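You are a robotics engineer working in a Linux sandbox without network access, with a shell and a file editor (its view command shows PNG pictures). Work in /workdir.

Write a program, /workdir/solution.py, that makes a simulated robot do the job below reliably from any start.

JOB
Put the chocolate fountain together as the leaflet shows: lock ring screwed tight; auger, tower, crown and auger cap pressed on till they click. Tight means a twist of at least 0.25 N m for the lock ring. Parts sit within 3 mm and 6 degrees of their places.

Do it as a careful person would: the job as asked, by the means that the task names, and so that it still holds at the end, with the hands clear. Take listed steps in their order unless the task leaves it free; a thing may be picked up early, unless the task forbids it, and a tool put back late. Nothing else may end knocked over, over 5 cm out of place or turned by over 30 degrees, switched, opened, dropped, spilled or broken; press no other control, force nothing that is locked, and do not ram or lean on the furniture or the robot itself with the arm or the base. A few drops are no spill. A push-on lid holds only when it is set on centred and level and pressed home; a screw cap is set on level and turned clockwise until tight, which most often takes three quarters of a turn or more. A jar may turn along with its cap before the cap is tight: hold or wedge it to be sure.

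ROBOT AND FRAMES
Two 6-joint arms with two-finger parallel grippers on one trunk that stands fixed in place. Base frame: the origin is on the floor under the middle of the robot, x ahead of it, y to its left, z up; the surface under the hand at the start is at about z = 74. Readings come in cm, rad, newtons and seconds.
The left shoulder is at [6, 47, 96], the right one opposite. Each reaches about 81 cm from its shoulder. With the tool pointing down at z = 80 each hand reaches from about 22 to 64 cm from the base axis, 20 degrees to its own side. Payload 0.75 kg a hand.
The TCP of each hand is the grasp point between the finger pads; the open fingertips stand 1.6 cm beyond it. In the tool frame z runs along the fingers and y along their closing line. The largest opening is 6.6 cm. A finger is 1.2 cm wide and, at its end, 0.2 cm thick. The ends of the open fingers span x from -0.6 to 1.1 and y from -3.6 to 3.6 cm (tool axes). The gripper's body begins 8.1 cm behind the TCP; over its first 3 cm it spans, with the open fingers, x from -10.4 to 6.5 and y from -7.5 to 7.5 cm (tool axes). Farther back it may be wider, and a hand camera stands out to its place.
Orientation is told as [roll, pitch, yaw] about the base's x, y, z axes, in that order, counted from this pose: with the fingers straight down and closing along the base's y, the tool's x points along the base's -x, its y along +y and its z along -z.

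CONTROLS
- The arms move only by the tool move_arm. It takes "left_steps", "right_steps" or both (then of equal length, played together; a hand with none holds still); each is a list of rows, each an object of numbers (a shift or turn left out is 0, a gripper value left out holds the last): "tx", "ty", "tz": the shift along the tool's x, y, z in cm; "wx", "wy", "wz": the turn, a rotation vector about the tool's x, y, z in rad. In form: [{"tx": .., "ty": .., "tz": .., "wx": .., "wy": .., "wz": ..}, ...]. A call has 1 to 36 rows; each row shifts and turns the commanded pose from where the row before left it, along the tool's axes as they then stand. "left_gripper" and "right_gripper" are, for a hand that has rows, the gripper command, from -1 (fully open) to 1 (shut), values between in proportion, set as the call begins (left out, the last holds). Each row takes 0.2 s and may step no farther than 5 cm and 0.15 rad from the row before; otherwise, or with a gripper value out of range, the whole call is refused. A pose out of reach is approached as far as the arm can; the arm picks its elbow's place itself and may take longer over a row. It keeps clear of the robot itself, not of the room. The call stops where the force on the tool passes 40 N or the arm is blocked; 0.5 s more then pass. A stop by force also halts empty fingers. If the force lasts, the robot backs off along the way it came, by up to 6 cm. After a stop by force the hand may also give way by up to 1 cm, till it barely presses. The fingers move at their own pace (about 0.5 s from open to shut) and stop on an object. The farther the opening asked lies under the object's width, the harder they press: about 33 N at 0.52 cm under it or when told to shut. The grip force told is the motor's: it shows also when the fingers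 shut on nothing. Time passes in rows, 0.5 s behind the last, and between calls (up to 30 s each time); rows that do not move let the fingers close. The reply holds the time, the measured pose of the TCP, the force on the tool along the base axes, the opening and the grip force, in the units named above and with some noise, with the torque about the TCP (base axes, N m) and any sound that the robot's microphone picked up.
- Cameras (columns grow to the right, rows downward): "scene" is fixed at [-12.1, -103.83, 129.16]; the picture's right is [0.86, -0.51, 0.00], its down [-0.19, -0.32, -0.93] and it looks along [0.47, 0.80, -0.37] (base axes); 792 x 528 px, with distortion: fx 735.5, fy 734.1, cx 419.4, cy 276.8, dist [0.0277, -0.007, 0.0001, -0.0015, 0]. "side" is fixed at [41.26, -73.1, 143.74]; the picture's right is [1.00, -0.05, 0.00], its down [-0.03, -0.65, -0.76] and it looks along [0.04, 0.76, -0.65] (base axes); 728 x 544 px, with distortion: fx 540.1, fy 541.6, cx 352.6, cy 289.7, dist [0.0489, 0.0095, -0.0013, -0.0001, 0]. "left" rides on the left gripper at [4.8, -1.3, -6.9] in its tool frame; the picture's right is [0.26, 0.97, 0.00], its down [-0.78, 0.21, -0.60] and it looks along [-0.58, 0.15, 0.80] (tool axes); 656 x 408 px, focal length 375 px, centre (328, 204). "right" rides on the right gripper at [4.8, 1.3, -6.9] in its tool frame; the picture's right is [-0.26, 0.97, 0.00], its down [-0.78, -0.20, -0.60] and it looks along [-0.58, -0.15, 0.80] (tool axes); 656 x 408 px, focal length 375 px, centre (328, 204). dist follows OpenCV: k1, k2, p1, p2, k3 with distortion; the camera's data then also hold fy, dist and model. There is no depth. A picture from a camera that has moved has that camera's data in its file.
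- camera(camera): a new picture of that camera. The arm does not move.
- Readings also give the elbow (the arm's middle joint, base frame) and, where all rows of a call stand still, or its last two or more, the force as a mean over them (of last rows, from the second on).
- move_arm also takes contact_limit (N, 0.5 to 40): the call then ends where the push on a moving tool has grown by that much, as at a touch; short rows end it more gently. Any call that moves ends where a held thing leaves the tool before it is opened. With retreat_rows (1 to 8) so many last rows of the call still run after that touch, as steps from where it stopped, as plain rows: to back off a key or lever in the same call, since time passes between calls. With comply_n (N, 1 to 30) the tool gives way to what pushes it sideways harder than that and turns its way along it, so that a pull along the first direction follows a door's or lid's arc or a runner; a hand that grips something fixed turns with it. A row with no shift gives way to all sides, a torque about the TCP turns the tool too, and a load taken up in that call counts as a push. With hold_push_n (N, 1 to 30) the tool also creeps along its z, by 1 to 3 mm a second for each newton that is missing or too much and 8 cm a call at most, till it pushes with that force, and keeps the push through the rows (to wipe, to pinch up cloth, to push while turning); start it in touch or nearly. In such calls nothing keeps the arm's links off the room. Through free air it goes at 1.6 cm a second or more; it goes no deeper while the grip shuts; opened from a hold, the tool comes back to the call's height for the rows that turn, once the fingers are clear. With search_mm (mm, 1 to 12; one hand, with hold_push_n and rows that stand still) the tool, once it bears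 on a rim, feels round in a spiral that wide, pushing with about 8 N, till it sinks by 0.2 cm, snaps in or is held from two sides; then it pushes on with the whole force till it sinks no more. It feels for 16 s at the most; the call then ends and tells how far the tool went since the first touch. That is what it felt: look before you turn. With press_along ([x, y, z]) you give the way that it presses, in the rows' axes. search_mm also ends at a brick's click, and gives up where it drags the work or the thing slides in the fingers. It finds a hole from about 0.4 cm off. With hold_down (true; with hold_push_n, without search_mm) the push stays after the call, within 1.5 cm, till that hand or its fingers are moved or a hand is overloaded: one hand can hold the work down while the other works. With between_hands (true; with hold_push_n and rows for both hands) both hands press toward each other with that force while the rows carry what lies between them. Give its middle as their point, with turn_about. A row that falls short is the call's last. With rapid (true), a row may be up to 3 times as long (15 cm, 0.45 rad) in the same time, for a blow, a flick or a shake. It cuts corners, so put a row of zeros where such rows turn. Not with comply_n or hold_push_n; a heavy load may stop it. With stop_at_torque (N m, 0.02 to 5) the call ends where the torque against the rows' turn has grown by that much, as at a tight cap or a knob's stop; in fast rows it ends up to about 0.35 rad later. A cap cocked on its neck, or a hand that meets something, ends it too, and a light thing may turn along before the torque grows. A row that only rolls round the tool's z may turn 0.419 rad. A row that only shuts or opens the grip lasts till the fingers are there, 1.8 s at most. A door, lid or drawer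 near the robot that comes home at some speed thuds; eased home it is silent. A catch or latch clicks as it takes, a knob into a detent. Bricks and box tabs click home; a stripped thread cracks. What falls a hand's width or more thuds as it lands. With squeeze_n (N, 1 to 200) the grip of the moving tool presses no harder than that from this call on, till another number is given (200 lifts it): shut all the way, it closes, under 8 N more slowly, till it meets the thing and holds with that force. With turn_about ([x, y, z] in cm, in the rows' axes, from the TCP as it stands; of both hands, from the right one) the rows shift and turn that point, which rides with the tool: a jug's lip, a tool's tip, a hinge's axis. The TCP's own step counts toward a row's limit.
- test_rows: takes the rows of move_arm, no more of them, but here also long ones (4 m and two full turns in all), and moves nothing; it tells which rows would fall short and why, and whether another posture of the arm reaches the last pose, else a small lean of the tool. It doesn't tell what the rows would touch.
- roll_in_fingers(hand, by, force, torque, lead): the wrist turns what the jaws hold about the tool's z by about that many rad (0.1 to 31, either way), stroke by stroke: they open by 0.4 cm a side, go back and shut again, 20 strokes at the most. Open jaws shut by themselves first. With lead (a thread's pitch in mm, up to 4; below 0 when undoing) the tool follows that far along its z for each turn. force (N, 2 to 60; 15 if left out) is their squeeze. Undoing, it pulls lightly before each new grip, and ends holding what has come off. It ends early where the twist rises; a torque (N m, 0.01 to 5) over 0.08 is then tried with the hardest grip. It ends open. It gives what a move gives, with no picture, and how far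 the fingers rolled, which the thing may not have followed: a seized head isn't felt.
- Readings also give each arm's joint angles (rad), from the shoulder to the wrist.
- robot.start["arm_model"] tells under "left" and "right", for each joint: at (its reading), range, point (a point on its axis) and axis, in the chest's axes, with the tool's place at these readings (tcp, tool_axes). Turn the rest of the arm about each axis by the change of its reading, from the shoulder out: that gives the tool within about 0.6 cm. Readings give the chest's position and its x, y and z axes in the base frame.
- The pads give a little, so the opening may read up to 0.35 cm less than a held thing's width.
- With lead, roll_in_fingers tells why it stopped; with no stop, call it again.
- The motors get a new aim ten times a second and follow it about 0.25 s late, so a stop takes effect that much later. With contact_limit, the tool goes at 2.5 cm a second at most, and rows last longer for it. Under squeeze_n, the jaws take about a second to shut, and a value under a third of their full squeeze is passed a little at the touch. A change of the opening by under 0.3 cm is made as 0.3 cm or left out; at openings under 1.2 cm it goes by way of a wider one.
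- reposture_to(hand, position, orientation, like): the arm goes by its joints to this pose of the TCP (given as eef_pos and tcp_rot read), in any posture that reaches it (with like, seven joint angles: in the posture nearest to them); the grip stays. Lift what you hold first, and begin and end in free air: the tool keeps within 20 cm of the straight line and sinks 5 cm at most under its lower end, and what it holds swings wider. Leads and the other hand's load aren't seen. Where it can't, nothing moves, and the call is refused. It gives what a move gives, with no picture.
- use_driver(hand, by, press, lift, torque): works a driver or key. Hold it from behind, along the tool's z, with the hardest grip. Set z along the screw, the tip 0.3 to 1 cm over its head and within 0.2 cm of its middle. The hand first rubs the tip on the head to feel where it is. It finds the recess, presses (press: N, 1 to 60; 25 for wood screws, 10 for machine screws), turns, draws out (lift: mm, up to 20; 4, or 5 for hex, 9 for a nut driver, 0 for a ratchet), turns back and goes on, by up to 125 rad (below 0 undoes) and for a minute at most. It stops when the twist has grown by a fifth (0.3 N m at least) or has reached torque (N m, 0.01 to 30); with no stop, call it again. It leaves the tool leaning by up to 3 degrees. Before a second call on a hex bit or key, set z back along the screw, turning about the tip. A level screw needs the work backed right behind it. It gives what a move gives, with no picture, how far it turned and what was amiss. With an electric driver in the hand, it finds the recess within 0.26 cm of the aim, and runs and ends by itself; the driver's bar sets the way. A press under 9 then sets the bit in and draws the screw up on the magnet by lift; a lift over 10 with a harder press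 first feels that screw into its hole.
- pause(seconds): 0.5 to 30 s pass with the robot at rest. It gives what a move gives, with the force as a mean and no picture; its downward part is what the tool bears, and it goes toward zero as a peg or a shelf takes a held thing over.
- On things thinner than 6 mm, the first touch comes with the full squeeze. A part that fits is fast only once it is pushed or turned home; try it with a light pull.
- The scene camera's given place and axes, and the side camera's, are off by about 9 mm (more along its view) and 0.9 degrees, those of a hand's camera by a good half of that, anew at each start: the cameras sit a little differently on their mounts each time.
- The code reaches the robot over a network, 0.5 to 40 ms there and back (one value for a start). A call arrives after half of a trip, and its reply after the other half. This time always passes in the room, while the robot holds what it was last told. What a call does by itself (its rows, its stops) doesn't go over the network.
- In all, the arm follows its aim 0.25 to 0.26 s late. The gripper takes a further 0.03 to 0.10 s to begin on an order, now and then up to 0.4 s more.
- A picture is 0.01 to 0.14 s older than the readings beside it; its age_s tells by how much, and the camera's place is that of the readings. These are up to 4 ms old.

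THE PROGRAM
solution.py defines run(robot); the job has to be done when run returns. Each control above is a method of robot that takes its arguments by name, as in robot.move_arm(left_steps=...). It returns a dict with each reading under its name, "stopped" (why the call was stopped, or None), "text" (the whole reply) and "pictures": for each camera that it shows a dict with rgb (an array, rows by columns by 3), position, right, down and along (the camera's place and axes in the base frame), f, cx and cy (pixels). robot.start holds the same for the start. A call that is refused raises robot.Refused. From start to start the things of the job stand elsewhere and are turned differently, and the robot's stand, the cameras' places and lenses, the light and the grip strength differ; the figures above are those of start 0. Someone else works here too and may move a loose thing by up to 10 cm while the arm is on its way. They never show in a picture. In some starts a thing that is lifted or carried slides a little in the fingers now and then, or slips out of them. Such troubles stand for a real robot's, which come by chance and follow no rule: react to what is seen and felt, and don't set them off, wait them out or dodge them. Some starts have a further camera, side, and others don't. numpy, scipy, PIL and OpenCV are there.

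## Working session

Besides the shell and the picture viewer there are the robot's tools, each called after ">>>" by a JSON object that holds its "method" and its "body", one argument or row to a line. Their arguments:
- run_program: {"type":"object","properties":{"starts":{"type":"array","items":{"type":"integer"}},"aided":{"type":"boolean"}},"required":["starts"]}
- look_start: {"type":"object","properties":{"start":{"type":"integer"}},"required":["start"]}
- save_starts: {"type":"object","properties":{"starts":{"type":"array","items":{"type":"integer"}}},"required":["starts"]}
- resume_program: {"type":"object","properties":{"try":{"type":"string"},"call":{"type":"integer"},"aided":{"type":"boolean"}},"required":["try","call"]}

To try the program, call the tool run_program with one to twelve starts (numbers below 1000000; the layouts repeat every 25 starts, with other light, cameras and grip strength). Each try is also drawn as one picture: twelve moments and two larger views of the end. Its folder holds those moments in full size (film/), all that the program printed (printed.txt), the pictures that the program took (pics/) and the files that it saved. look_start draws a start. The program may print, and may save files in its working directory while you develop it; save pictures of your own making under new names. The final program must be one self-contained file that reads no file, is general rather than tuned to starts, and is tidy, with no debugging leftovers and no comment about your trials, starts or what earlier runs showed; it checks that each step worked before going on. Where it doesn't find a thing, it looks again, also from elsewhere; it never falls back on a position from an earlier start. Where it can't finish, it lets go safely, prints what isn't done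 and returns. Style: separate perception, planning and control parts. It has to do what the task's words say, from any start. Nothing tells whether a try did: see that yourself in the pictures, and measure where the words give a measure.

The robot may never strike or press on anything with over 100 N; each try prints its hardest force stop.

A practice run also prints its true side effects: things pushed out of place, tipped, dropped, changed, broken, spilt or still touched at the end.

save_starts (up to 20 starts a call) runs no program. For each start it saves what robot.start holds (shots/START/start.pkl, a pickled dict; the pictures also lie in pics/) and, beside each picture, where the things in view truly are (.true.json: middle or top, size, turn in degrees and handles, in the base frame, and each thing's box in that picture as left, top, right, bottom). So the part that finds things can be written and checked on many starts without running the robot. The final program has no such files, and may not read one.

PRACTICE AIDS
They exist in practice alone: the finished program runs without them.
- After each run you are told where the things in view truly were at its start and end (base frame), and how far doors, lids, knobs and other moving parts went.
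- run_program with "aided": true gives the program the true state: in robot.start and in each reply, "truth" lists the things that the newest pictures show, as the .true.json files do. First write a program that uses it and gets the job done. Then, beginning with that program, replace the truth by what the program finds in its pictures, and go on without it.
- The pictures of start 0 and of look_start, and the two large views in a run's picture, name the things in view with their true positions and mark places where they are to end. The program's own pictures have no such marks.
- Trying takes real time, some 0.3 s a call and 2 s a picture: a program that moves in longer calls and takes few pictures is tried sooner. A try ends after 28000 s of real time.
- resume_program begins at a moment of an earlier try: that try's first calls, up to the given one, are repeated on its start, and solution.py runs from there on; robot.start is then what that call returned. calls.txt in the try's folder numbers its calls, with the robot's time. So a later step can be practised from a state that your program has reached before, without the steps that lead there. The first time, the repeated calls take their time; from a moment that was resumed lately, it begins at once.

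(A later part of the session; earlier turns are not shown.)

```bash
cd /workdir; cat src/3_planning.py
```

```text
# ======================================================================================
# Planning
# ======================================================================================

@dataclass(frozen=True)
class Hold:
    """Where the pads take a part: how high, how far beside its axis, how wide it is there, and how deep."""
    height: float
    width: float
    depth: float
    aside: float = 0.0

    def tool(self, tilt):
        """The tool's pose in the part's frame."""
        return frame([0, self.aside, self.height], leaning(0, tilt)) @ frame([-0.32, 0, self.depth - FINGERTIP])

    @property
    def opening(self):
        return min(self.width + 2.0, OPENING)


@dataclass(frozen=True)
class Step:
    """A step of the leaflet. Gates are the tight spots on the way down, as (part, height on it, play)."""
    name: str
    finish: str
    gates: tuple
    host: str
    seat: float
    holds: tuple
    tilts: tuple
    shut: float = 0.0


STEPS = [
    Step("basin", "rest", (("base", 8.72, 0.12),), "base", 6.17,
         (Hold(3.4, 0.27, 0.6, 8.665), Hold(3.4, 0.27, 0.6, -8.665)), (0, 10, 20, 30)),
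    Step("sealing ring", "rest", (("base", 8.72, 0.14),), "base", 6.58,
         (Hold(0.5, 4.4, 0.35),), (0, 8, 16, 24, 30), shut=3.85),
    Step("lock ring", "screw", (("base", 8.72, 0.1),), "base", 7.38,
         (Hold(0.9, 4.92, 0.5),), (0, 8, 16, 24, 30, 35)),
    Step("auger", "click", (("base", 10.0, 0.15),), "base", 8.7,
         (Hold(15.5, 0.76, 0.6),), (15, 30, 45, 60, 75)),
    Step("tower", "click", (("auger", 14.3, 0.18), ("base", 10.0, 0.12)), "base", 8.72,
         (Hold(5.9, 4.16, 1.1), Hold(9.1, 3.52, 1.1)), (45, 55, 65, 75, 90, 105, -60, -75, -90)),
    Step("large tier", "rest", (("tower", 5.41, 0.06),), "tower", 1.93,
         (Hold(3.1, 5.02, 0.5),), (45, 50, 55, 60)),
    Step("medium tier", "rest", (("tower", 9.1, 0.06),), "tower", 5.81,
         (Hold(2.7, 4.38, 0.5),), (35, 40, 45, 50, 55)),
    Step("small tier", "rest", (("tower", 12.13, 0.05),), "tower", 9.47,
         (Hold(2.33, 3.72, 0.5),), (20, 30, 40, 45, 50)),
    Step("crown", "click", (("tower", 13.48, 0.07),), "tower", 12.54,
         (Hold(2.15, 5.36, 0.7),), (10, 20, 30, 40, 45, 50)),
    Step("auger cap", "click", (("auger", 16.6, 0.06),), "auger", 15.3,
         (Hold(1.15, 2.42, 0.55),), (10, 20, 30, 40, 45)),
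]

OVERVIEWS = {"left": [(30, 44, -35, -28), (50, 44, 25, -18), (50, 34, -15, -8), (54, 34, -45, 2),
                      (42, 24, -65, -18), (26, 34, -65, -8), (30, 34, -60, -28)],
             "right": [(30, -39, -10, -18), (50, -49, 25, -18), (46, -29, -5, -18), (46, -19, 65, 2),
                       (26, -9, 30, -8), (30, -19, 80, -8), (30, -24, 15, -18)]}
HOME = {"left": (28, 40, -30, -15), "right": (28, -40, 30, -15)}
STANDOFF, LIFT, HEADROOM = 6.0, 5.0, 3.0


@dataclass
class Transfer:
    """How a hand takes a part and brings it over the fountain."""
    cost: float
    hand: str
    hold: Hold
    tilt: float
    spin: float
    approach: np.ndarray
    arrival: np.ndarray


def spun(pose, angle):
    return pose @ frame(axes=rotation(angle * Z))


def backed(tool, distance):
    return shifted(tool, -distance * tool[:3, 2])


class Room:
    """What one arm has to keep clear of."""

    FOREARM, THICKNESS = np.linspace(0, 1, 9)[:, None], 3.8

    def __init__(self, scene, hand, others=(), without=()):
        """others are the postures that the other arm is reckoned with."""
        model = scene.model
        self.model, self.terrain, self.hand = model, scene.terrain, hand
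        self.parts = {name: inverse(model.pose(name)) for name, parent in model.parents.items()
                      if parent not in HANDS and name not in without}
        clouds, load = [], model.held(OTHER[hand])
        for q in others:
            tool, forearm = self.limbs(OTHER[hand], q)
            clouds += [apply(tool, GRIPPER_POINTS), apply(tool, self.fingers(OPENING))]
            clouds += [forearm + 0.7 * self.THICKNESS * way for way in np.vstack([np.eye(3), -np.eye(3)])]
            if load:
                clouds.append(apply(tool @ model.local(load), SHAPES[load].surface))
        self.other = cKDTree(np.vstack(clouds)) if clouds else None

    @staticmethod
    def fingers(width):
        return np.vstack([FINGER_POINTS * [1, side, 1] + side * Y * width / 2 for side in (1, -1)])

    def limbs(self, hand, q):
        tool, places = self.model.arm(hand, q)
        return tool, places[4] + self.FOREARM * (places[2] - places[4])

    def distance(self, points, but=(), table=True):
        least = self.terrain.distance(points).min()
        if table:
            least = min(least, points[:, 2].min() - TABLE)
        for name, back in self.parts.items():
            if name not in but:
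                least = min(least, SHAPES[name].distance(apply(back, points)).min())
        if self.other:
            least = min(least, self.other.query(points, distance_upper_bound=9)[0].min() - 1.5)
        return least

    def body(self, q):
        """How far the gripper's body and the forearm are from anything."""
        tool, forearm = self.limbs(self.hand, q)
        return min(self.distance(apply(tool, GRIPPER_POINTS)), self.distance(forearm) - self.THICKNESS)

    def clearance(self, q, width):
        """How far the arm, its fingers and what they hold are from anything."""
        points, load = self.fingers(width), self.model.held(self.hand)
        if load:
            points = np.vstack([points, apply(self.model.local(load), SHAPES[load].surface)])
        return min(self.body(q), self.distance(apply(self.model.arm(self.hand, q)[0], points)))


class Planner:
    """Chooses postures and paths from what the scene holds."""

    def __init__(self, scene):
        self.scene, self.model = scene, scene.model

    def overhead(self, hand, spot):
        x, y, azimuth, tilt = spot
        return self.posture(hand, frame(), frame([x, y, TABLE + 32], leaning(azimuth * DEG, tilt * DEG)))

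    def posture(self, hand, rider, goal):
        """A posture with little roll of the forearm that puts the rider on the goal, or None."""
        options = self.model.postures(hand, goal @ inverse(rider))
        if not options:
            return None
        q = min(options, key=lambda q: abs(q[3]))
        return q if abs(q[4]) > 25 * DEG else self.model.reach(hand, q, rider, goal, roll=0.0)

    @staticmethod
    def strain(q):
        """A cost for postures that are stretched out or near the joints' limits."""
        spare = np.minimum(q - Chain.LOW, Chain.HIGH - q)
        return (max(0.0, 50 * DEG - q[2]) / (20 * DEG)) ** 2 + (np.maximum(0, 1 - spare / (12 * DEG)) ** 2).sum() * 2

    @staticmethod
    def tightness(clearance, least, ample):
        return np.inf if clearance < least else 3 * max(0.0, (ample - clearance) / (ample - least)) ** 2

    def top(self, name):
        """The height above the base's foot that a part has to clear."""
        return max(self.model.pose(other)[2, 3] - TABLE + SHAPES[other].height
                   for other, parent in self.model.parents.items()
                   if other != name and "base" in (other, parent))

    def picks(self, step, hand, hold, tilt, room):
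        """The ways to take a part where it is, as (cost, spin about its axis, approach posture)."""
        pose, grasp = self.model.pose(step.name), hold.tool(tilt)
        spins = np.arange(24) * 15 * DEG
        if abs(pose[2, 2]) < 0.5:
            spins = np.arctan2(pose[2, 1], pose[2, 0]) + np.array([0, np.pi])
        for spin in spins:
            goal = spun(pose, spin)
            q = self.posture(hand, inverse(grasp), goal)
            if q is None:
                continue
            tool = self.model.arm(hand, q)[0]
            away = self.model.line(hand, q, frame(), backed(tool, STANDOFF), STANDOFF)
            lifted = self.model.line(hand, q, frame(), shifted(tool, Z * LIFT), LIFT)
            if away and lifted:
                tips = min(room.distance(apply(backed(tool, back), room.fingers(hold.opening)), [step.name], False)
                           for back in (0, STANDOFF / 2))
                cost = (self.strain(q) + self.strain(away[-1]) + self.tightness(tips, 0.2, 1.5)
                        + self.tightness(min(room.body(q), room.body(away[-1]) - 1), 0.3, 2.5))
                yield cost + 0.1 * q[3] ** 2 + 0.05 * q[5] ** 2, spin, away[-1]

    def arrivals(self, step, hand, rider, opening, room):
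        """The ways to lower a part that rides on the tool into its seat, as (cost, posture over the fountain)."""
        base = self.model.pose("base")
        seat = frame([*base[:2, 3], self.model.pose(step.host)[2, 3] + step.seat])
        entry = frame([*base[:2, 3], TABLE + self.top(step.name) + HEADROOM])
        for spin in self.model.chains[hand].azimuth(base[:3, 3]) + np.arange(-18, 18) * 10 * DEG:
            q = self.posture(hand, rider, spun(seat, spin))
            if q is None:
                continue
            tool = self.model.arm(hand, q)[0]
            up = self.model.line(hand, q, rider, shifted(tool @ rider, entry[:3, 3] - seat[:3, 3]), 7)
            away = self.model.line(hand, q, frame(), backed(tool, STANDOFF), STANDOFF)
            if up and away:
                twist = np.cross(tool[:3, 2], Z) @ self.model.chains[hand].forward(q)[2][3]
                tips = room.distance(apply(tool, room.fingers(opening)), ["basin"])
                yield (max(self.strain(q), self.strain(up[-1])) + self.tightness(tips, 0.0, 0.3)
                       + self.tightness(min(room.body(p) for p in [q] + up), 0.3, 2.0)
                       + (12 if step.finish == "click" else 3) * twist ** 2 + 0.05 * q[5] ** 2), up[-1]

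    def transfers(self, step):
        """The ways to take a part from where it is to its seat, the best first."""
        found = []
        for hand in HANDS:
            room, free = Room(self.scene, hand), Room(self.scene, hand, without=[step.name])
            for hold, tilt in itertools.product(step.holds, np.radians(step.tilts)):
                pick = min(self.picks(step, hand, hold, tilt, room), key=lambda item: item[0], default=(np.inf,))
                if pick[0] < np.inf:
                    cost, arrival = min(self.arrivals(step, hand, inverse(hold.tool(tilt)), hold.opening, free),
                                        key=lambda item: item[0], default=(np.inf, None))
                    found.append(Transfer(pick[0] + cost, hand, hold, tilt, *pick[1:], arrival))
        return sorted((way for way in found if way.cost < np.inf), key=lambda way: way.cost)

    def arc(self, hand, q, rider, goal, way, room):
        """Postures that turn the rider about the goal's axis, one way, as far as the arm comfortably can."""
        path = [q]
        for angle in np.arange(1, 30) * 7 * DEG:
            q = self.model.reach(hand, q, rider, spun(goal, way * angle))
            if (q is None or abs(q - path[-1]).max() > 20 * DEG or room.body(q) < min(0.6, room.body(path[-1]) - 0.05)
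                    or self.strain(q) > max(1.0, self.strain(path[-1]))):
                break
            path.append(q)
        return path[1:]

    def viewpoints(self, hand, target, distance, elevations, room):
        """Postures from which a hand's camera has a point between its fingers, as (cost, posture, bearing)."""
        found, radial = [], self.model.chains[hand].azimuth(target)
        for turn, elevation, farther in itertools.product(range(-90, 91, 15), elevations, (0, 6)):
            seen = np.array([4.8, 0, -6.9]) + (distance + farther) * np.array([-np.sin(28 * DEG), 0, np.cos(28 * DEG)])
            axes = leaning(radial + turn * DEG, (62 - elevation) * DEG)
            q = self.posture(hand, frame(seen), frame(target, axes))
            if q is not None:
                cost = (self.strain(q) + self.tightness(room.clearance(q, OPENING), 2.5, 4.5) / 3
                        + 0.05 * farther + 0.1 * (turn * DEG) ** 2 + 0.05 * q[3] ** 2)
                found.append((cost, q, radial + turn * DEG))
        return sorted((item for item in found if item[0] < np.inf), key=lambda item: item[0])

    def route(self, hand, start, goal, width, room):
        """The postures to swing through on the shortest clear way from start to goal, or None."""
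        def travel(a, b):
            return float(abs(a - b) @ [60, 60, 45, 15, 25, 10])

        def is_clear(a, b):
            for u in np.linspace(0, 1, int(travel(a, b) / 2.5) + 2)[1:-1]:
                q = a + u * (b - a)
                if room.clearance(q, width) < min(2.5, *(gap + 0.05 * travel(q, end) for end, gap in ends)):
                    return False
            return True

        ends = [(q, room.clearance(q, width) - 0.3) for q in (start, goal)]
        nodes = [start, goal, self.overhead(hand, HOME[hand])]
        for q in (start, goal):
            tool = self.model.arm(hand, q)[0]
            inward = unit((self.model.chains[hand].shoulder - tool[:3, 3]) * [1, 1, 0])
            for up, back in ((6, 0), (14, 0), (24, 0), (4, 8), (12, 12), (24, 12), (32, 20)):
                nodes.append(self.model.reach(hand, q, frame(), shifted(tool, up * Z + back * inward)))
        nodes += [np.r_[a[:3], b[3:]] for a, b in itertools.product(nodes[3:], (start, goal)) if a is not None]
        nodes = nodes[:2] + [q for q in nodes[2:] if q is not None and room.clearance(q, width) > 2.5]
        queue, reached = [(0.0, 0.0, (0,))], set()
        while queue:
            _, gone, path = heapq.heappop(queue)
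            if path[-1] in reached or (len(path) > 1 and not is_clear(nodes[path[-2]], nodes[path[-1]])):
                continue
            if path[-1] == 1:
                return [nodes[i] for i in path[1:]]
            reached.add(path[-1])
            for i in set(range(len(nodes))) - reached:
                further = gone + travel(nodes[path[-1]], nodes[i]) + 10
                heapq.heappush(queue, (further + travel(nodes[i], goal), further, path + (i,)))
        return None
```

```bash
cd /workdir; cat src/4_control.py src/5_job.py
```

```text
# ======================================================================================
# Control
# ======================================================================================

class Rig:
    """The robot with its latest readings."""

    def __init__(self, robot):
        self.robot = robot
        self.chains = {hand: Chain(hand, robot.start) for hand in HANDS}
        self.scene = Scene(self.chains)
        self.model, self.clicks = self.scene.model, 0
        self.note(robot.start)
        self.arms = {hand: Arm(self, hand) for hand in HANDS}

    def note(self, reply):
        self.reply = reply
        self.clicks += "click" in reply.get("text", "")
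        self.poses = {hand: frame(reply[hand + "_eef_pos"],
                                  Rotation.from_euler("xyz", reply[hand + "_tcp_rot"]).as_matrix() @ DOWNWARD)
                      for hand in HANDS}
        self.joints = {hand: self.chains[hand].refined(np.delete(reply[hand + "_joint angles"], 2), self.poses[hand])
                       for hand in HANDS}
        self.widths = {hand: reply[hand + "_width"] for hand in HANDS}
        self.model.moved_to(self.joints)
        return reply

    def view(self, hand):
        picture = self.robot.camera(camera=hand)["pictures"][hand]
        return View(hand, Image(picture["rgb"]), self.joints, self.widths)


class Arm:
    """One soft arm. A joint moves only once its aim leads it by enough to overcome its friction."""

    STIFFNESS = np.array([70.0, 230.0, 220.0, 10.0, 100.0, 8.0])
    FRICTION = np.array([0.28, 0.72, 0.52, 0.22, 0.18, 0.38]) * DEG
    SAG = np.array([0, -0.9, -0.6, 0, 0.1, 0]) * DEG

    def __init__(self, rig, hand):
        self.rig, self.hand, self.chain, self.model = rig, hand, rig.chains[hand], rig.model
        self.aim = rig.poses[hand]
        self.bias, self.band = self.SAG, self.FRICTION

    @property
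    def q(self):
        return self.rig.joints[self.hand]

    @property
    def width(self):
        return self.rig.widths[self.hand]

    @property
    def pose(self):
        return self.model.arm(self.hand, self.q)[0]

    @property
    def force(self):
        return np.array(self.rig.reply[self.hand + "_contact_force"])

    @property
    def twist(self):
        """The torque that resists a clockwise turn about the vertical."""
        return self.rig.reply[self.hand + "_wrist_torque"][2]

    def send(self, aims, rest=0, **options):
        """Moves the aim through joint angles. Tells whether the arm went through with it."""
        rows = []
        for pose in (self.chain.forward(aim)[0] for aim in aims):
            change = difference(pose, self.aim)
            count = int(max(norm(change[:3]) / 4.5, norm(change[3:]) / 0.14)) + 1
            for _ in range(count):
                row = np.r_[change[:3] @ self.aim[:3, :3], change[3:] @ self.aim[:3, :3]] / count
                rows.append(dict(zip(("tx", "ty", "tz", "wx", "wy", "wz"), row.tolist())))
                self.aim = nudged(self.aim, change / count)
        rows += [{}] * rest
        for first in range(0, len(rows), 36):
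            reply = self.rig.note(self.rig.robot.move_arm(**{self.hand + "_steps": rows[first:first + 36]}, **options))
            if reply["stopped"] or "as far as the arm can" in reply["text"]:
                self.aim = self.rig.poses[self.hand]
                return False
        return True

    def grip(self, opening):
        """Sets the fingers to an opening; at 0 they shut on what is there."""
        if opening and abs(opening - self.width) < 0.1:
            return
        order = float(np.clip(1 - 2 * opening / OPENING, -1, 1))
        self.send([], rest=1, **{self.hand + "_gripper": order})

    def swing(self, q):
        """Goes by the joints through free air."""
        heading = np.clip((q - self.q) / DEG, -1, 1)
        aim = np.clip(q + self.bias + heading * self.band, Chain.LOW + 0.01, Chain.HIGH - 0.01)
        pose = self.chain.forward(aim)[0]
        angles = Rotation.from_matrix(pose[:3, :3] @ DOWNWARD).as_euler("xyz")
        reply = self.rig.note(self.rig.robot.reposture_to(hand=self.hand, position=pose[:3, 3].tolist(),
                                                          orientation=angles.tolist(), like=np.insert(aim, 2, 0).tolist()))
        self.aim = self.rig.poses[self.hand] if reply["stopped"] else pose
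        if not reply["stopped"]:
            self.learn(q - self.q, heading * (abs(heading) == 1))
        return not reply["stopped"]

    def learn(self, miss, heading):
        """Corrects each joint's sag and friction by how far it has missed its goal in free air."""
        miss = np.clip(miss, -self.band, self.band) * abs(heading)
        self.bias = np.clip(self.bias + 0.6 * miss, self.SAG - 2 * self.FRICTION, self.SAG + 2 * self.FRICTION)
        self.band = np.clip(self.band + 0.25 * miss * heading, 0.5 * self.FRICTION, 1.6 * self.FRICTION)

    def follow(self, path, free=True, lead=0.0, **options):
        """Moves through joint angles, leading each joint that has to move by its friction."""
        start, last, aims = self.q, self.q, []
        for q in path:
            heading = np.sign(q - last) * (abs(q - last) > 1e-6)
            aims.append(q + self.bias + heading * self.band + lead)
            last = q
        done = self.send(aims, **options)
        if done and free:
            stuck = abs(self.q - start) < 0.02 * DEG
            self.learn(path[-1] - self.q + 0.15 * stuck * heading * self.band, heading)
        return done

    def slide(self, rider, goal, pace=1.2, **options):
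        """Takes a frame that rides on the tool straight to a goal."""
        path = self.model.line(self.hand, self.q, rider, goal, pace)
        if path is None:
            raise Setback("a straight move leaves the arm's reach")
        still = abs(path[-1] - self.q) < 0.04 * DEG
        return self.follow([np.where(still, self.q, q) for q in path], **options)

    def settle(self, rider, goal, across, along, turn=0.6 * DEG, tries=10):
        """Brings the rider onto the goal's z axis within tolerances, moving as few joints as will do."""
        tolerance = np.array([across, across, along, turn, turn])
        for attempt in range(tries):
            error, slopes = self.model.miss(self.hand, self.q, rider, upright_on(goal, self.pose @ rider))
            error, slopes = error[:5] / tolerance, slopes[:5] / tolerance[:, None]
            if max(norm(error[:2]), abs(error[2]), norm(error[3:])) < 1 + 0.15 * attempt:
                return True
            scatter = np.linalg.norm(slopes, axis=0) * self.FRICTION * 0.12
            choices = []
            for used in list(itertools.product((0, 1), repeat=6))[1:]:
                levers = slopes * used
                moves = np.linalg.solve(levers.T @ levers + 100 * np.eye(6), levers.T @ error)
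                choices.append((norm(levers @ moves - error) ** 2 + (scatter ** 2 + 0.05) @ used
                                + 100 * moves @ moves, moves))
            if not self.follow([self.q + min(choices, key=lambda choice: choice[0])[1]]):
                return False
        return False

    def lead(self, force, point):
        """How far the joints' aims have to lead for a force (N, base axes) at a point of the tool."""
        return self.chain.jacobian(self.q, apply(self.pose, point))[:3].T @ force / 100 / self.STIFFNESS

    def push(self, force, point, rows=4):
        """Bears on what the tool touches."""
        lead = self.lead(force, point)
        return self.blend(self.q + self.bias + lead + self.band * np.tanh(2 * lead / self.band), rows)

    def relax(self):
        """Takes the aim back to where the arm is, so that it bears on nothing."""
        return self.blend(self.q + self.bias, 3)

    def blend(self, aim, rows):
        last = self.chain.refined(self.q, self.aim)
        return self.send([last + (aim - last) * (k + 1) / rows for k in range(rows)])


# ======================================================================================
# The job
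# ======================================================================================

class Job:
    """Works through the leaflet."""

    HOVER = 0.35

    def __init__(self, robot):
        self.rig = Rig(robot)
        self.scene, self.model, self.arms = self.rig.scene, self.rig.model, self.rig.arms
        self.planner = Planner(self.scene)
        for hand in HANDS:
            image = Image(robot.start["pictures"][hand]["rgb"])
            self.model.mounts[hand], _ = measure_mount(hand, [(image, self.rig.widths[hand])])

    # ---------------------------------------------------------------- looking and moving

    def look(self, hand, names=None):
        self.view = self.rig.view(hand)
        return self.scene.study(self.view, names)

    def room(self, hand, **options):
        return Room(self.scene, hand, [self.arms[OTHER[hand]].q], **options)

    def travel(self, hand, goal):
        arm = self.arms[hand]
        if abs(goal - arm.q).max() < 2 * DEG:
            return
        path = self.planner.route(hand, arm.q, goal, arm.width, self.room(hand))
        if path is None:
            raise Setback(f"the {hand} arm has no clear way")
        for q in path:
            if not arm.swing(q):
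                raise Setback(f"the {hand} arm was stopped on its way")

    def go_home(self, hand):
        self.travel(hand, self.planner.overhead(hand, HOME[hand]))

    def survey(self):
        views = []
        for hand in HANDS:
            self.arms[hand].swing(self.planner.overhead(hand, HOME[hand]))
        for hand in HANDS:
            for spot in OVERVIEWS[hand] + [HOME[hand]]:
                self.arms[hand].swing(self.planner.overhead(hand, spot))
                views.append(self.rig.view(hand))
        self.scene.take_stock(views)

    def watch(self, hand, target, names, postures, unlike=None):
        """Takes a hand to where its camera best sees some parts, clear of the other arm's postures."""
        self.arms[hand].grip(OPENING)
        room = Room(self.scene, hand, postures)
        options = []
        for cost, q, bearing in self.planner.viewpoints(hand, target, 22, (14, 26, 38), room):
            if unlike is not None:
                cost += 2 * np.cos(bearing - unlike) ** 2
            options.append((cost, q, bearing))
        options = [(cost - 3 * np.sqrt(self.scene.outlook(hand, q, self.rig.widths, names)).sum(), q, bearing)
                   for cost, q, bearing in sorted(options, key=lambda option: option[0])[:40]]
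        for _, q, bearing in sorted(options, key=lambda option: option[0])[:6]:
            if self.planner.route(hand, self.arms[hand].q, q, OPENING, self.room(hand)):
                self.travel(hand, q)
                return bearing
        raise Setback("there is no place to watch from")

    # ---------------------------------------------------------------- taking a part

    def take(self, step):
        name, model = step.name, self.model
        ways = self.planner.transfers(step)
        if not ways:
            raise Setback(f"the {name} is out of reach")
        way = ways[0]
        arm, rider = self.arms[way.hand], inverse(way.hold.tool(way.tilt))
        self.go_home(OTHER[way.hand])
        arm.grip(way.hold.opening)
        self.travel(way.hand, way.approach)
        for gap in (2.5, 0):
            if not self.look(way.hand).get(name):
                raise Setback(f"the {name} is not where it was")
            goal = spun(model.pose(name), way.spin)
            arm.slide(rider, shifted(goal, -gap * (goal @ inverse(rider))[:3, 2]))
        self.look(way.hand, [name])
        arm.settle(rider, spun(model.pose(name), way.spin), 0.12, 0.1, 1.2 * DEG, 4)
        arm.grip(step.shut)
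        if abs(arm.width - way.hold.width) > 0.6:
            raise Setback(f"the fingers have missed the {name}")
        local = inverse(arm.pose) @ model.pose(name)
        model.place(name, way.hand, arm.pose @ local,
                    Scene.about_grip(local, spread_of((0.15, 0.1, 0.15), (0.03, 0.05, 0.03))))
        arm.slide(frame(), shifted(arm.pose, Z * LIFT))
        self.look(way.hand, [name])
        return way

    # ---------------------------------------------------------------- putting it on

    def level(self, name, host, height):
        """The pose that a part has at a height on another part's axis."""
        return upright_on(self.model.pose(host) @ frame(Z * height), self.model.pose(name))

    def height(self, name, host):
        return (inverse(self.model.pose(host)) @ self.model.pose(name))[2, 3]

    def check(self, step, hand):
        """Looks at the part and the fountain with both cameras."""
        names = [step.name, "base", *(name for name, parent in self.model.parents.items() if parent == "base")]
        return [self.look(eye, names) for eye in (hand, OTHER[hand])]

    def bring(self, step, way):
        name, model, hand = step.name, self.model, way.hand
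        arm = self.arms[hand]
        room = Room(self.scene, hand)
        _, arrival = min(self.planner.arrivals(step, hand, model.local(name), way.hold.opening, room),
                         key=lambda item: item[0], default=(np.inf, way.arrival))
        self.travel(hand, arrival)
        descent = model.line(hand, arm.q, model.local(name), self.level(name, step.host, step.seat), 4)
        host, height, _ = step.gates[-1]
        target = apply(model.pose(host), Z * (height + 1))
        bearing = self.watch(OTHER[hand], target, [name, host], [arm.q] + descent)
        self.check(step, hand)
        arm.slide(model.local(name), self.level(name, "base", self.planner.top(name) + 0.8))
        self.check(step, hand)
        self.watch(OTHER[hand], target, [name, host], [arm.q] + descent, bearing)
        self.check(step, hand)
        arm.settle(model.local(name), self.level(name, "base", self.planner.top(name) + 0.8), 0.1, 0.4)

    def thread(self, step, hand, host, height, play):
        """Takes the part through a tight spot."""
        name, model, arm = step.name, self.model, self.arms[hand]
        for attempt in range(5):
            arm.slide(model.local(name), self.level(name, host, height + self.HOVER), pace=0.8)
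            for _ in range(2):
                self.check(step, hand)
                arm.settle(model.local(name), self.level(name, host, height + self.HOVER), 0.4 * play, 0.15)
            arm.slide(model.local(name), self.level(name, host, height - 0.8), pace=0.3, free=False)
            self.check(step, hand)
            if self.height(name, host) < height - 0.3:
                return
        raise Setback(f"the {name} does not go on")

    def press(self, step, hand):
        arm, clicks = self.arms[hand], self.rig.clicks
        point = apply(self.model.local(step.name), Z * SHAPES[step.name].height / 2)
        for force in (6, 11, 16, 21, 26, 31):
            if not arm.push(-Z * force, point) or self.rig.clicks > clicks:
                break
        arm.relax()

    def screw(self, step, way):
        """Turns the lock ring down stroke by stroke until it is tight."""
        name, hand, model, arm = step.name, way.hand, self.model, self.arms[way.hand]
        room = self.room(hand)
        for _ in range(30):
            rider, goal = model.local(name), self.level(name, "base", self.height(name, "base"))
            stroke = self.planner.arc(hand, arm.q, rider, goal, -1, room)
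            if stroke:
                arm.push(-4 * Z, rider[:3, 3], rows=2)
                if not arm.follow(stroke, free=False, lead=arm.lead(-4 * Z, rider[:3, 3]), stop_at_torque=0.3):
                    if self.tighten(step, way):
                        return
                arm.relax()
            self.check(step, hand)
            rider, goal = model.local(name), self.level(name, "base", self.height(name, "base"))
            arm.grip(way.hold.width + 1.3)
            back = self.planner.arc(hand, arm.q, inverse(way.hold.tool(way.tilt)), goal, 1, room)
            arm.follow(back)
            arm.settle(inverse(way.hold.tool(way.tilt)), goal, 0.12, 0.12, 1 * DEG, 4)
            arm.grip(0)
            model.place(name, hand, upright_on(goal, arm.pose @ rider), spread_of(0.05, 0.01))
        raise Setback("the lock ring does not get tight")

    def let_go(self, step, way):
        name, model, arm = step.name, self.model, self.arms[way.hand]
        pose = model.pose(name)
        arm.grip(way.hold.opening)
        model.place(name, "base", pose, spread_of((0.06, 0.06, 0.2), 0.015))
        arm.slide(frame(), backed(arm.pose, STANDOFF))

    def mount(self, step):
        way = self.take(step)
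        self.bring(step, way)
        arm = self.arms[way.hand]
        for gate in step.gates:
            self.thread(step, way.hand, *gate)
        arm.slide(self.model.local(step.name), self.level(step.name, step.host, step.seat - 0.2), pace=0.5, free=False)
        if step.finish == "click":
            self.press(step, way.hand)
        if step.finish == "screw":
            self.screw(step, way)
        self.check(step, way.hand)
        self.let_go(step, way)
        self.check(step, way.hand)

    def run(self):
        self.survey()
        for step in STEPS:
            self.mount(step)


def run(robot):
    Job(robot).run()
```

```bash
cd /workdir; sed -n 1,340p src/2_perception.py
```

```text
# ======================================================================================
# Perception
# ======================================================================================

def pixels(points):
    """Where points in the camera's frame lie in its picture."""
    return points[..., :2] / np.maximum(points[..., 2:], 0.2) * FOCAL + CENTRE


def pixel_jacobian(points, pivot):
    """How those pixels move when the points are shifted, or turned about a pivot."""
    x, y, z = points.T
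    shift = FOCAL * np.stack([np.c_[1 / z, 0 * z, -x / z ** 2], np.c_[0 * z, 1 / z, -y / z ** 2]], 1)
    return np.concatenate([shift, np.cross((points - pivot)[:, None], shift)], 2)


def lookup(image, uv):
    """The image's values at pixels; zero outside of it."""
    u, v = np.round(uv[..., 0]).astype(int), np.round(uv[..., 1]).astype(int)
    inside = (u >= 0) & (v >= 0) & (u < PICTURE[1]) & (v < PICTURE[0])
    return image[np.where(inside, v, 0), np.where(inside, u, 0)] * inside


def blur(image, sigma):
    return cv2.GaussianBlur(image, (0, 0), sigma)


class Image:
    """A picture's edges and colours."""

    BINS = 8

    def __init__(self, rgb):
        level = np.log(rgb.astype(np.float32) + 25)
        red, green, blue = np.moveaxis(level, 2, 0)
        self.features = np.dstack([blur(level.mean(2), 0.8), 2 * blur(green - red, 1.1),
                                   2 * blur(green - blue, 1.1)])
        gx, gy = (cv2.Sobel(blur(self.features, 0.8), -1, *order) / 8 for order in ((1, 0), (0, 1)))
        xx, xy, yy = (gx * gx).sum(2), (gx * gy).sum(2), (gy * gy).sum(2)
        angles = np.arange(self.BINS, dtype=np.float32) * np.float32(np.pi / self.BINS)
        across = np.sqrt([abs(np.cos(a) ** 2 * xx + np.sin(2 * a) * xy + np.sin(a) ** 2 * yy) for a in angles])
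        strength = np.maximum(across - np.roll(across, self.BINS // 2, 0), 0)
        self.edges = np.float16(strength / (strength + 0.025))
        self.colours = self._colours(rgb)

    def _colours(self, rgb):
        light, over_red, over_blue = np.moveaxis(self.features, 2, 0) / np.array([1, 2, 2])[:, None, None]
        greenness, warmth = over_red + over_blue, over_blue - over_red
        green = (greenness > 0.17) & (abs(warmth) < 0.22) & (light > 4.4)
        if green.sum() < 2000:
            green = light > 4.4
        usual, cast, bright = (np.median(v[green]) if green.any() else 0 for v in (greenness, warmth, light))
        floor = np.where(rgb[..., 1] > 250, 0.07, np.clip(usual - 0.1, 0.11, 0.2))
        table = (greenness > floor) & (abs(warmth - cast) < 0.1) & (light > bright - 0.95)
        table = cv2.morphologyEx(table.astype(np.uint8), cv2.MORPH_OPEN, np.ones((3, 3), np.uint8)) > 0
        warm = warmth - cast > 0.17
        return {"table": table, "steel": ~table & ~warm & (light > bright - 0.9),
                "black": ~warm & (light < bright - 0.45), "red": warm & (over_red < -0.35),
                "maroon": warm & (over_red < -0.05) & (over_blue < 0.25), "gold": warm & (over_blue > 0.17)}

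    def edge_score(self, uv, normals):
        """How well sets of points (last but one axis) lie on edges across their normals."""
        bins = np.round(np.arctan2(normals[:, 1], normals[:, 0]) * self.BINS / np.pi).astype(int) % self.BINS
        u = np.clip(uv[..., 0] + 0.5, 0, PICTURE[1] - 1).astype(int)
        v = np.clip(uv[..., 1] + 0.5, 0, PICTURE[0] - 1).astype(int)
        return self.edges[bins, v, u].mean(-1, dtype=np.float32)

    def nearest_edges(self, uv, normals, width):
        """Offsets along the normals to the likeliest edges, and those edges' strengths."""
        offsets = np.arange(-np.ceil(1.7 * width) - 2, np.ceil(1.7 * width) + 3)
        profile = 0
        for along in (-1.5, 0, 1.5):
            at = np.float32((uv + along * normals[:, ::-1] * [-1, 1])[:, None] + offsets[:, None] * normals[:, None])
            profile += cv2.remap(self.features, at[..., 0], at[..., 1], cv2.INTER_LINEAR,
                                 borderMode=cv2.BORDER_REPLICATE) / 3
        slope = np.linalg.norm(profile[:, 2:] - profile[:, :-2], axis=2)
        before, peak, after, offsets = slope[:, :-2], slope[:, 1:-1], slope[:, 2:], offsets[2:-2]
        score = (np.minimum(peak, 0.15 + 0.1 * peak) * (peak >= before) * (peak >= after)
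                 * np.exp(-0.5 * (offsets / width) ** 2))
        best = np.arange(len(uv)), score.argmax(1)
        fine = 0.5 * (before - after)[best] / ((before - 2 * peak + after)[best] - 1e-9)
        return offsets[best[1]] + np.clip(fine, -0.6, 0.6), peak[best] * (score[best] > 0)


@dataclass
class Fit:
    """A model laid on a picture: its pose in the camera's frame and how well that is known."""
    pose: np.ndarray
    information: np.ndarray
    pull: np.ndarray
    quality: float
    count: int


def fit_edges(trace, start, spread):
    """Moves a model from a start pose, within its spread, onto the edges of pictures.

    trace(pose) gives, for each picture, the model's edge points and tangents in the camera's frame.
    """
    def sample(pose):
        found = []
        for image, points, tangents in trace(pose):
            jacobian = pixel_jacobian(points, pose[:3, 3])
            along = np.einsum("nij,nj->ni", jacobian[..., :3], tangents) + 1e-9
            normals = unit(along[:, ::-1] * [1, -1])
            found.append((image, pixels(points), normals, jacobian, np.einsum("ni,nij->nj", normals, jacobian),
                          np.maximum(1, 0.035 * FOCAL / points[:, 2])))
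        return found if sum(len(item[1]) for item in found) >= 16 else None

    def search(found):
        slopes = np.vstack([item[4] for item in found]) @ root
        _, sizes, directions = np.linalg.svd(slopes / np.sqrt(len(slopes)), full_matrices=False)
        step = max(1.8, (np.prod(np.maximum(6 * sizes[:3], 2)) / 12000) ** (1 / 3))
        grid = np.array(list(itertools.product(*(np.arange(-(3 * s // step), 3 * s // step + 1) * step / s
                                                 for s in sizes[:3] + 1e-9))))
        changes = np.float32(grid @ directions[:3] @ root.T)
        score = -0.004 * (grid ** 2).sum(1)
        for image, uv, normals, jacobian, _, _ in found:
            few = slice(None, None, len(uv) // 90 + 1)
            moves = (changes @ np.float32(jacobian[few]).reshape(-1, 6).T).reshape(len(grid), -1, 2)
            score += image.edge_score(np.float32(uv[few]) + moves, normals[few]) * len(uv) / len(slopes)
        return changes[score.argmax()].astype(float)

    root = np.linalg.cholesky(spread + 1e-12 * np.eye(6))
    stiffness, change = np.linalg.inv(root @ root.T), np.zeros(6)
    for width in (None, 3, 2, 1.5, 1.2):
        pose = nudged(start, change)
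        found = sample(pose)
        if found is None:
            return None
        if width is None:
            change = search(found)
            continue
        slopes, slack = (np.concatenate([item[k] for item in found]) for k in (4, 5))
        offsets, strengths = np.hstack([image.nearest_edges(uv, normals, width * np.sqrt(np.median(slack)))
                                        for image, uv, normals, *_ in found])
        trust = np.minimum(strengths / 0.1, 1) * (strengths > 0.03) * min(2, 160 / len(slopes))
        step = np.zeros(6)
        for _ in range(4):
            weights = trust / (1 + ((slopes @ step - offsets) / (0.4 * width * slack)) ** 2)
            information, pull = slopes.T @ (slopes * weights[:, None]), slopes.T @ (weights * offsets)
            step = np.linalg.solve(information + stiffness, pull - stiffness @ change)
        change = change + step
    matched = (abs(slopes @ step - offsets) < slack) & (strengths > 0.04)
    return Fit(nudged(start, change), information, pull - information @ step, matched.mean(), len(slopes))


def fit_part(shape, trace, start, spread):
    """Like fit_edges, for a part whose turn about its own axis is unknown and of no interest."""
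    if len(shape.PHASES) == 1:
        return fit_edges(trace, start, spread)
    spin = np.r_[0, 0, 0, start[:3, 2]]
    fits = [fit_edges(trace, start @ frame(axes=rotation(phase * Z)), spread + 0.3 ** 2 * np.outer(spin, spin))
            for phase in shape.PHASES]
    fit = max(filter(None, fits), key=lambda fit: fit.quality, default=None)
    if fit:
        spin = np.r_[0, 0, 0, fit.pose[:3, 2]]
        forget = np.eye(6) - np.outer(fit.information @ spin, spin) / (spin @ fit.information @ spin + 1)
        fit.information, fit.pull = forget @ fit.information, forget @ fit.pull
    return fit


def measure_mount(hand, shots):
    """The hand camera's pose in the tool's frame, from the fingers in (image, opening) pairs."""
    def trace(tool):
        for image, width in shots:
            points, tangents = [], []
            for side, (a, b) in itertools.product((1, -1), FINGER_EDGES):
                a, b = (end * [1, side, 1] + side * Y * width / 2 for end in (a, b))
                along = np.linspace(0.12, 0.88, 8) if norm(b - a) < 2 else np.linspace(0.04, 0.96, 22)
                points.append(a + along[:, None] * (b - a))
                tangents.append(np.tile(unit(b - a), (len(along), 1)))
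            points, tangents = apply(tool, np.vstack(points)), np.vstack(tangents) @ tool[:3, :3].T
            inside = (abs(pixels(points) - CENTRE) < CENTRE - 4).all(1)
            yield image, points[inside], tangents[inside]

    nominal = inverse(nominal_mount(hand))
    lever = np.block([[np.eye(3), -skew(nominal[:3, 3])], [np.zeros((3, 3)), np.eye(3)]])
    spread = lever @ np.diag([0.4, 0.4, 0.7, 0.007, 0.007, 0.007]) ** 2 @ lever.T
    starts = [shifted(nominal, [0, 0, depth]) for depth in (0, -1, 1, -2, 2)]
    best = max(filter(None, (fit_edges(trace, start, spread) for start in starts)), key=lambda fit: fit.quality)
    return inverse(best.pose), best.quality


class Model:
    """Kalman filter over the errors of both arms and the poses of the parts.

    An arm's errors are its joints' offsets, its foot's shift and tilt, an offset of the tool and
    some play that changes as it moves. A part rides on the table (None), on a hand or on the base.
    """

    ARM = np.r_[[0.03] * 6, [0.35] * 3, [0.005] * 2, [0.1] * 3, [0.003] * 3, [0.04] * 3, [0.0015] * 3]

    def __init__(self, chains):
        self.chains = chains
        self.mounts = {hand: nominal_mount(hand) for hand in HANDS}
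        self.slots = {hand: np.arange(23) + 23 * i for i, hand in enumerate(HANDS)}
        self.slots.update({name: np.arange(6) + 46 + 6 * i for i, name in enumerate(SHAPES)})
        self.state = np.zeros(46 + 6 * len(SHAPES))
        self.covariance = np.zeros((len(self.state),) * 2)
        self.parents, self.anchors, self.joints = {}, {}, {}
        for hand in HANDS:
            self.reset(hand, np.diag(self.ARM ** 2))

    def reset(self, name, covariance):
        slot = self.slots[name]
        self.covariance[slot], self.covariance[:, slot] = 0, 0
        self.loosen(name, covariance)

    def loosen(self, name, covariance):
        self.covariance[np.ix_(self.slots[name], self.slots[name])] += covariance

    def moved_to(self, joints):
        """Takes note of new joint readings; what was known of the play fades with the way gone."""
        for hand, q in joints.items():
            kept = np.exp(-norm(q - self.joints.get(hand, q)) / 0.3)
            play = self.slots[hand][17:]
            self.state[play] *= kept
            self.covariance[play] *= kept
            self.covariance[:, play] *= kept
            self.loosen(hand, np.diag((1 - kept ** 2) * (self.ARM * np.r_[[0.01] * 17, [1] * 6]) ** 2))
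        self.joints = dict(joints)

    def _errors(self, hand):
        e, shoulder = self.state[self.slots[hand]], self.chains[hand].shoulder
        foot = nudged(frame(shoulder), np.r_[e[6:11], 0]) @ frame(-shoulder)
        return e[:6], foot, nudged(frame(), e[11:17] + e[17:])

    def arm(self, hand, q):
        """The tool's true pose and the joints' places at joint readings q."""
        offsets, foot, tool = self._errors(hand)
        pose, places, _ = self.chains[hand].forward(q + offsets)
        return foot @ pose @ tool, apply(foot, places)

    def tool(self, hand):
        return self.arm(hand, self.joints[hand])[0]

    def camera(self, hand):
        return self.tool(hand) @ self.mounts[hand]

    def postures(self, hand, pose):
        """The joint readings within the limits at which the tool truly has a pose."""
        offsets, foot, tool = self._errors(hand)
        found = [q - offsets for q in self.chains[hand].solutions(inverse(foot) @ pose @ inverse(tool))]
        return [q for q in found if (q > Chain.LOW + 0.03).all() and (q < Chain.HIGH - 0.03).all()]

    def miss(self, hand, q, rider, goal):
        """How far a frame that rides on the tool is from a goal, and how the joints move it, in the goal's axes."""
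        pose, back = self.arm(hand, q)[0] @ rider, np.kron(np.eye(2), goal[:3, :3].T)
        slopes = self.chains[hand].jacobian(q + self.state[self.slots[hand][:6]], pose[:3, 3])
        return back @ difference(goal, pose), back @ slopes

    def reach(self, hand, q, rider, goal, roll=None):
        """Joint readings near q that put the rider on the goal, or None.

        The parts are round, so the turn about the goal's z gives way where it would swing the forearm's roll.
        """
        weights = 1 / np.array([0.01, 0.01, 0.01, 0.001, 0.001, 0.06])
        roll, firmness = (q[3], 6) if roll is None else (roll, 2)
        for _ in range(10):
            error, slopes = self.miss(hand, q, rider, goal)
            step = np.linalg.lstsq(np.vstack([slopes * weights[:, None], firmness * np.eye(6)[3]]),
                                   np.r_[error * weights, firmness * (roll - q[3])], rcond=None)[0]
            q = q + step * min(1.0, 0.4 / (norm(step) + 1e-9))
            if norm(step) < 0.004:
                return q if (q > Chain.LOW + 0.03).all() and (q < Chain.HIGH - 0.03).all() else None
        return None

    def line(self, hand, q, rider, goal, pace):
        """Joint readings that take the rider straight to the goal in steps of a pace, or None."""
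        start, path = self.arm(hand, q)[0] @ rider, [q]
        change = difference(goal, start)
        count = int(max(norm(change[:3]), 20 * norm(change[3:])) / pace) + 1
        for k in range(1, count + 1):
            path.append(self.reach(hand, path[-1], rider, nudged(start, change * k / count)))
            if path[-1] is None:
                return None
        return path[1:]

    def _frame_of(self, parent):
        return frame() if parent is None else self.tool(parent) if parent in HANDS else self.pose(parent)

    def local(self, name):
        return nudged(self.anchors[name], self.state[self.slots[name]])

    def pose(self, name):
        return self._frame_of(self.parents[name]) @ self.local(name)

    def place(self, name, parent, pose, covariance):
        self.parents[name], self.anchors[name] = parent, inverse(self._frame_of(parent)) @ pose
        self.state[self.slots[name]] = 0
        self.reset(name, covariance)

    def held(self, hand):
        return next((name for name, parent in self.parents.items() if parent == hand), None)

    def _twists(self, name):
        """How a hand or a part moves with the state, as twists about the base frame's origin."""
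        def about(origin, axes):
            return np.block([[axes, skew(origin) @ axes], [np.zeros((3, 3)), axes]])

        twists = np.zeros((6, len(self.state)))
        if name in HANDS:
            chain, tool = self.chains[name], self.tool(name)
            q = self.joints[name] + self.state[self.slots[name][:6]]
            at_tool = about(tool[:3, 3], tool[:3, :3])
            twists[:, self.slots[name]] = np.hstack([chain.jacobian(q, np.zeros(3)),
                                                     about(chain.shoulder, np.eye(3))[:, :5], at_tool, at_tool])
        elif name is not None:
            twists += self._twists(self.parents[name])
            twists[:, self.slots[name]] = about(self.pose(name)[:3, 3], self._frame_of(self.parents[name])[:3, :3])
        return twists

    def sight(self, hand, name):
        """A part's pose in a hand camera's frame, and its derivative by the state."""
        camera, pose = self.camera(hand), self.pose(name)
        back = camera[:3, :3].T
        convert = np.block([[back, -back @ skew(pose[:3, 3])], [np.zeros((3, 3)), back]])
        return inverse(camera) @ pose, convert @ (self._twists(name) - self._twists(hand))

    def absorb(self, hand, name, fit, disturbance):
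        """Takes a fit in. If it shows that the part was disturbed, first widens the part's spread."""
        ray, depth = unit(fit.pose[:3, 3]), norm(fit.pose[:3, 3])
        floor = np.diag([0.008] * 3 + [0.002] * 3) ** 2
        floor[:3, :3] += np.outer(ray, ray) * (0.002 * depth) ** 2
        soften = np.linalg.inv(np.eye(6) + fit.information @ floor)
        information, pull = soften @ fit.information, soften @ fit.pull

        def linearise():
            pose, slopes = self.sight(hand, name)
            return np.r_[pose[:3, 3] - fit.pose[:3, 3], skew(fit.pose[:3, 2]) @ pose[:3, 2]], slopes

        def surprise(spread):
            blend, force = np.eye(6) + information @ spread, pull - information @ error
            return np.linalg.slogdet(blend)[1] - force @ spread @ np.linalg.solve(blend, force)

        error, slopes = linearise()
        spread, own = slopes @ self.covariance @ slopes.T, slopes[:, self.slots[name]]
        disturbed = surprise(spread) > surprise(spread + own @ disturbance @ own.T) + 8
```

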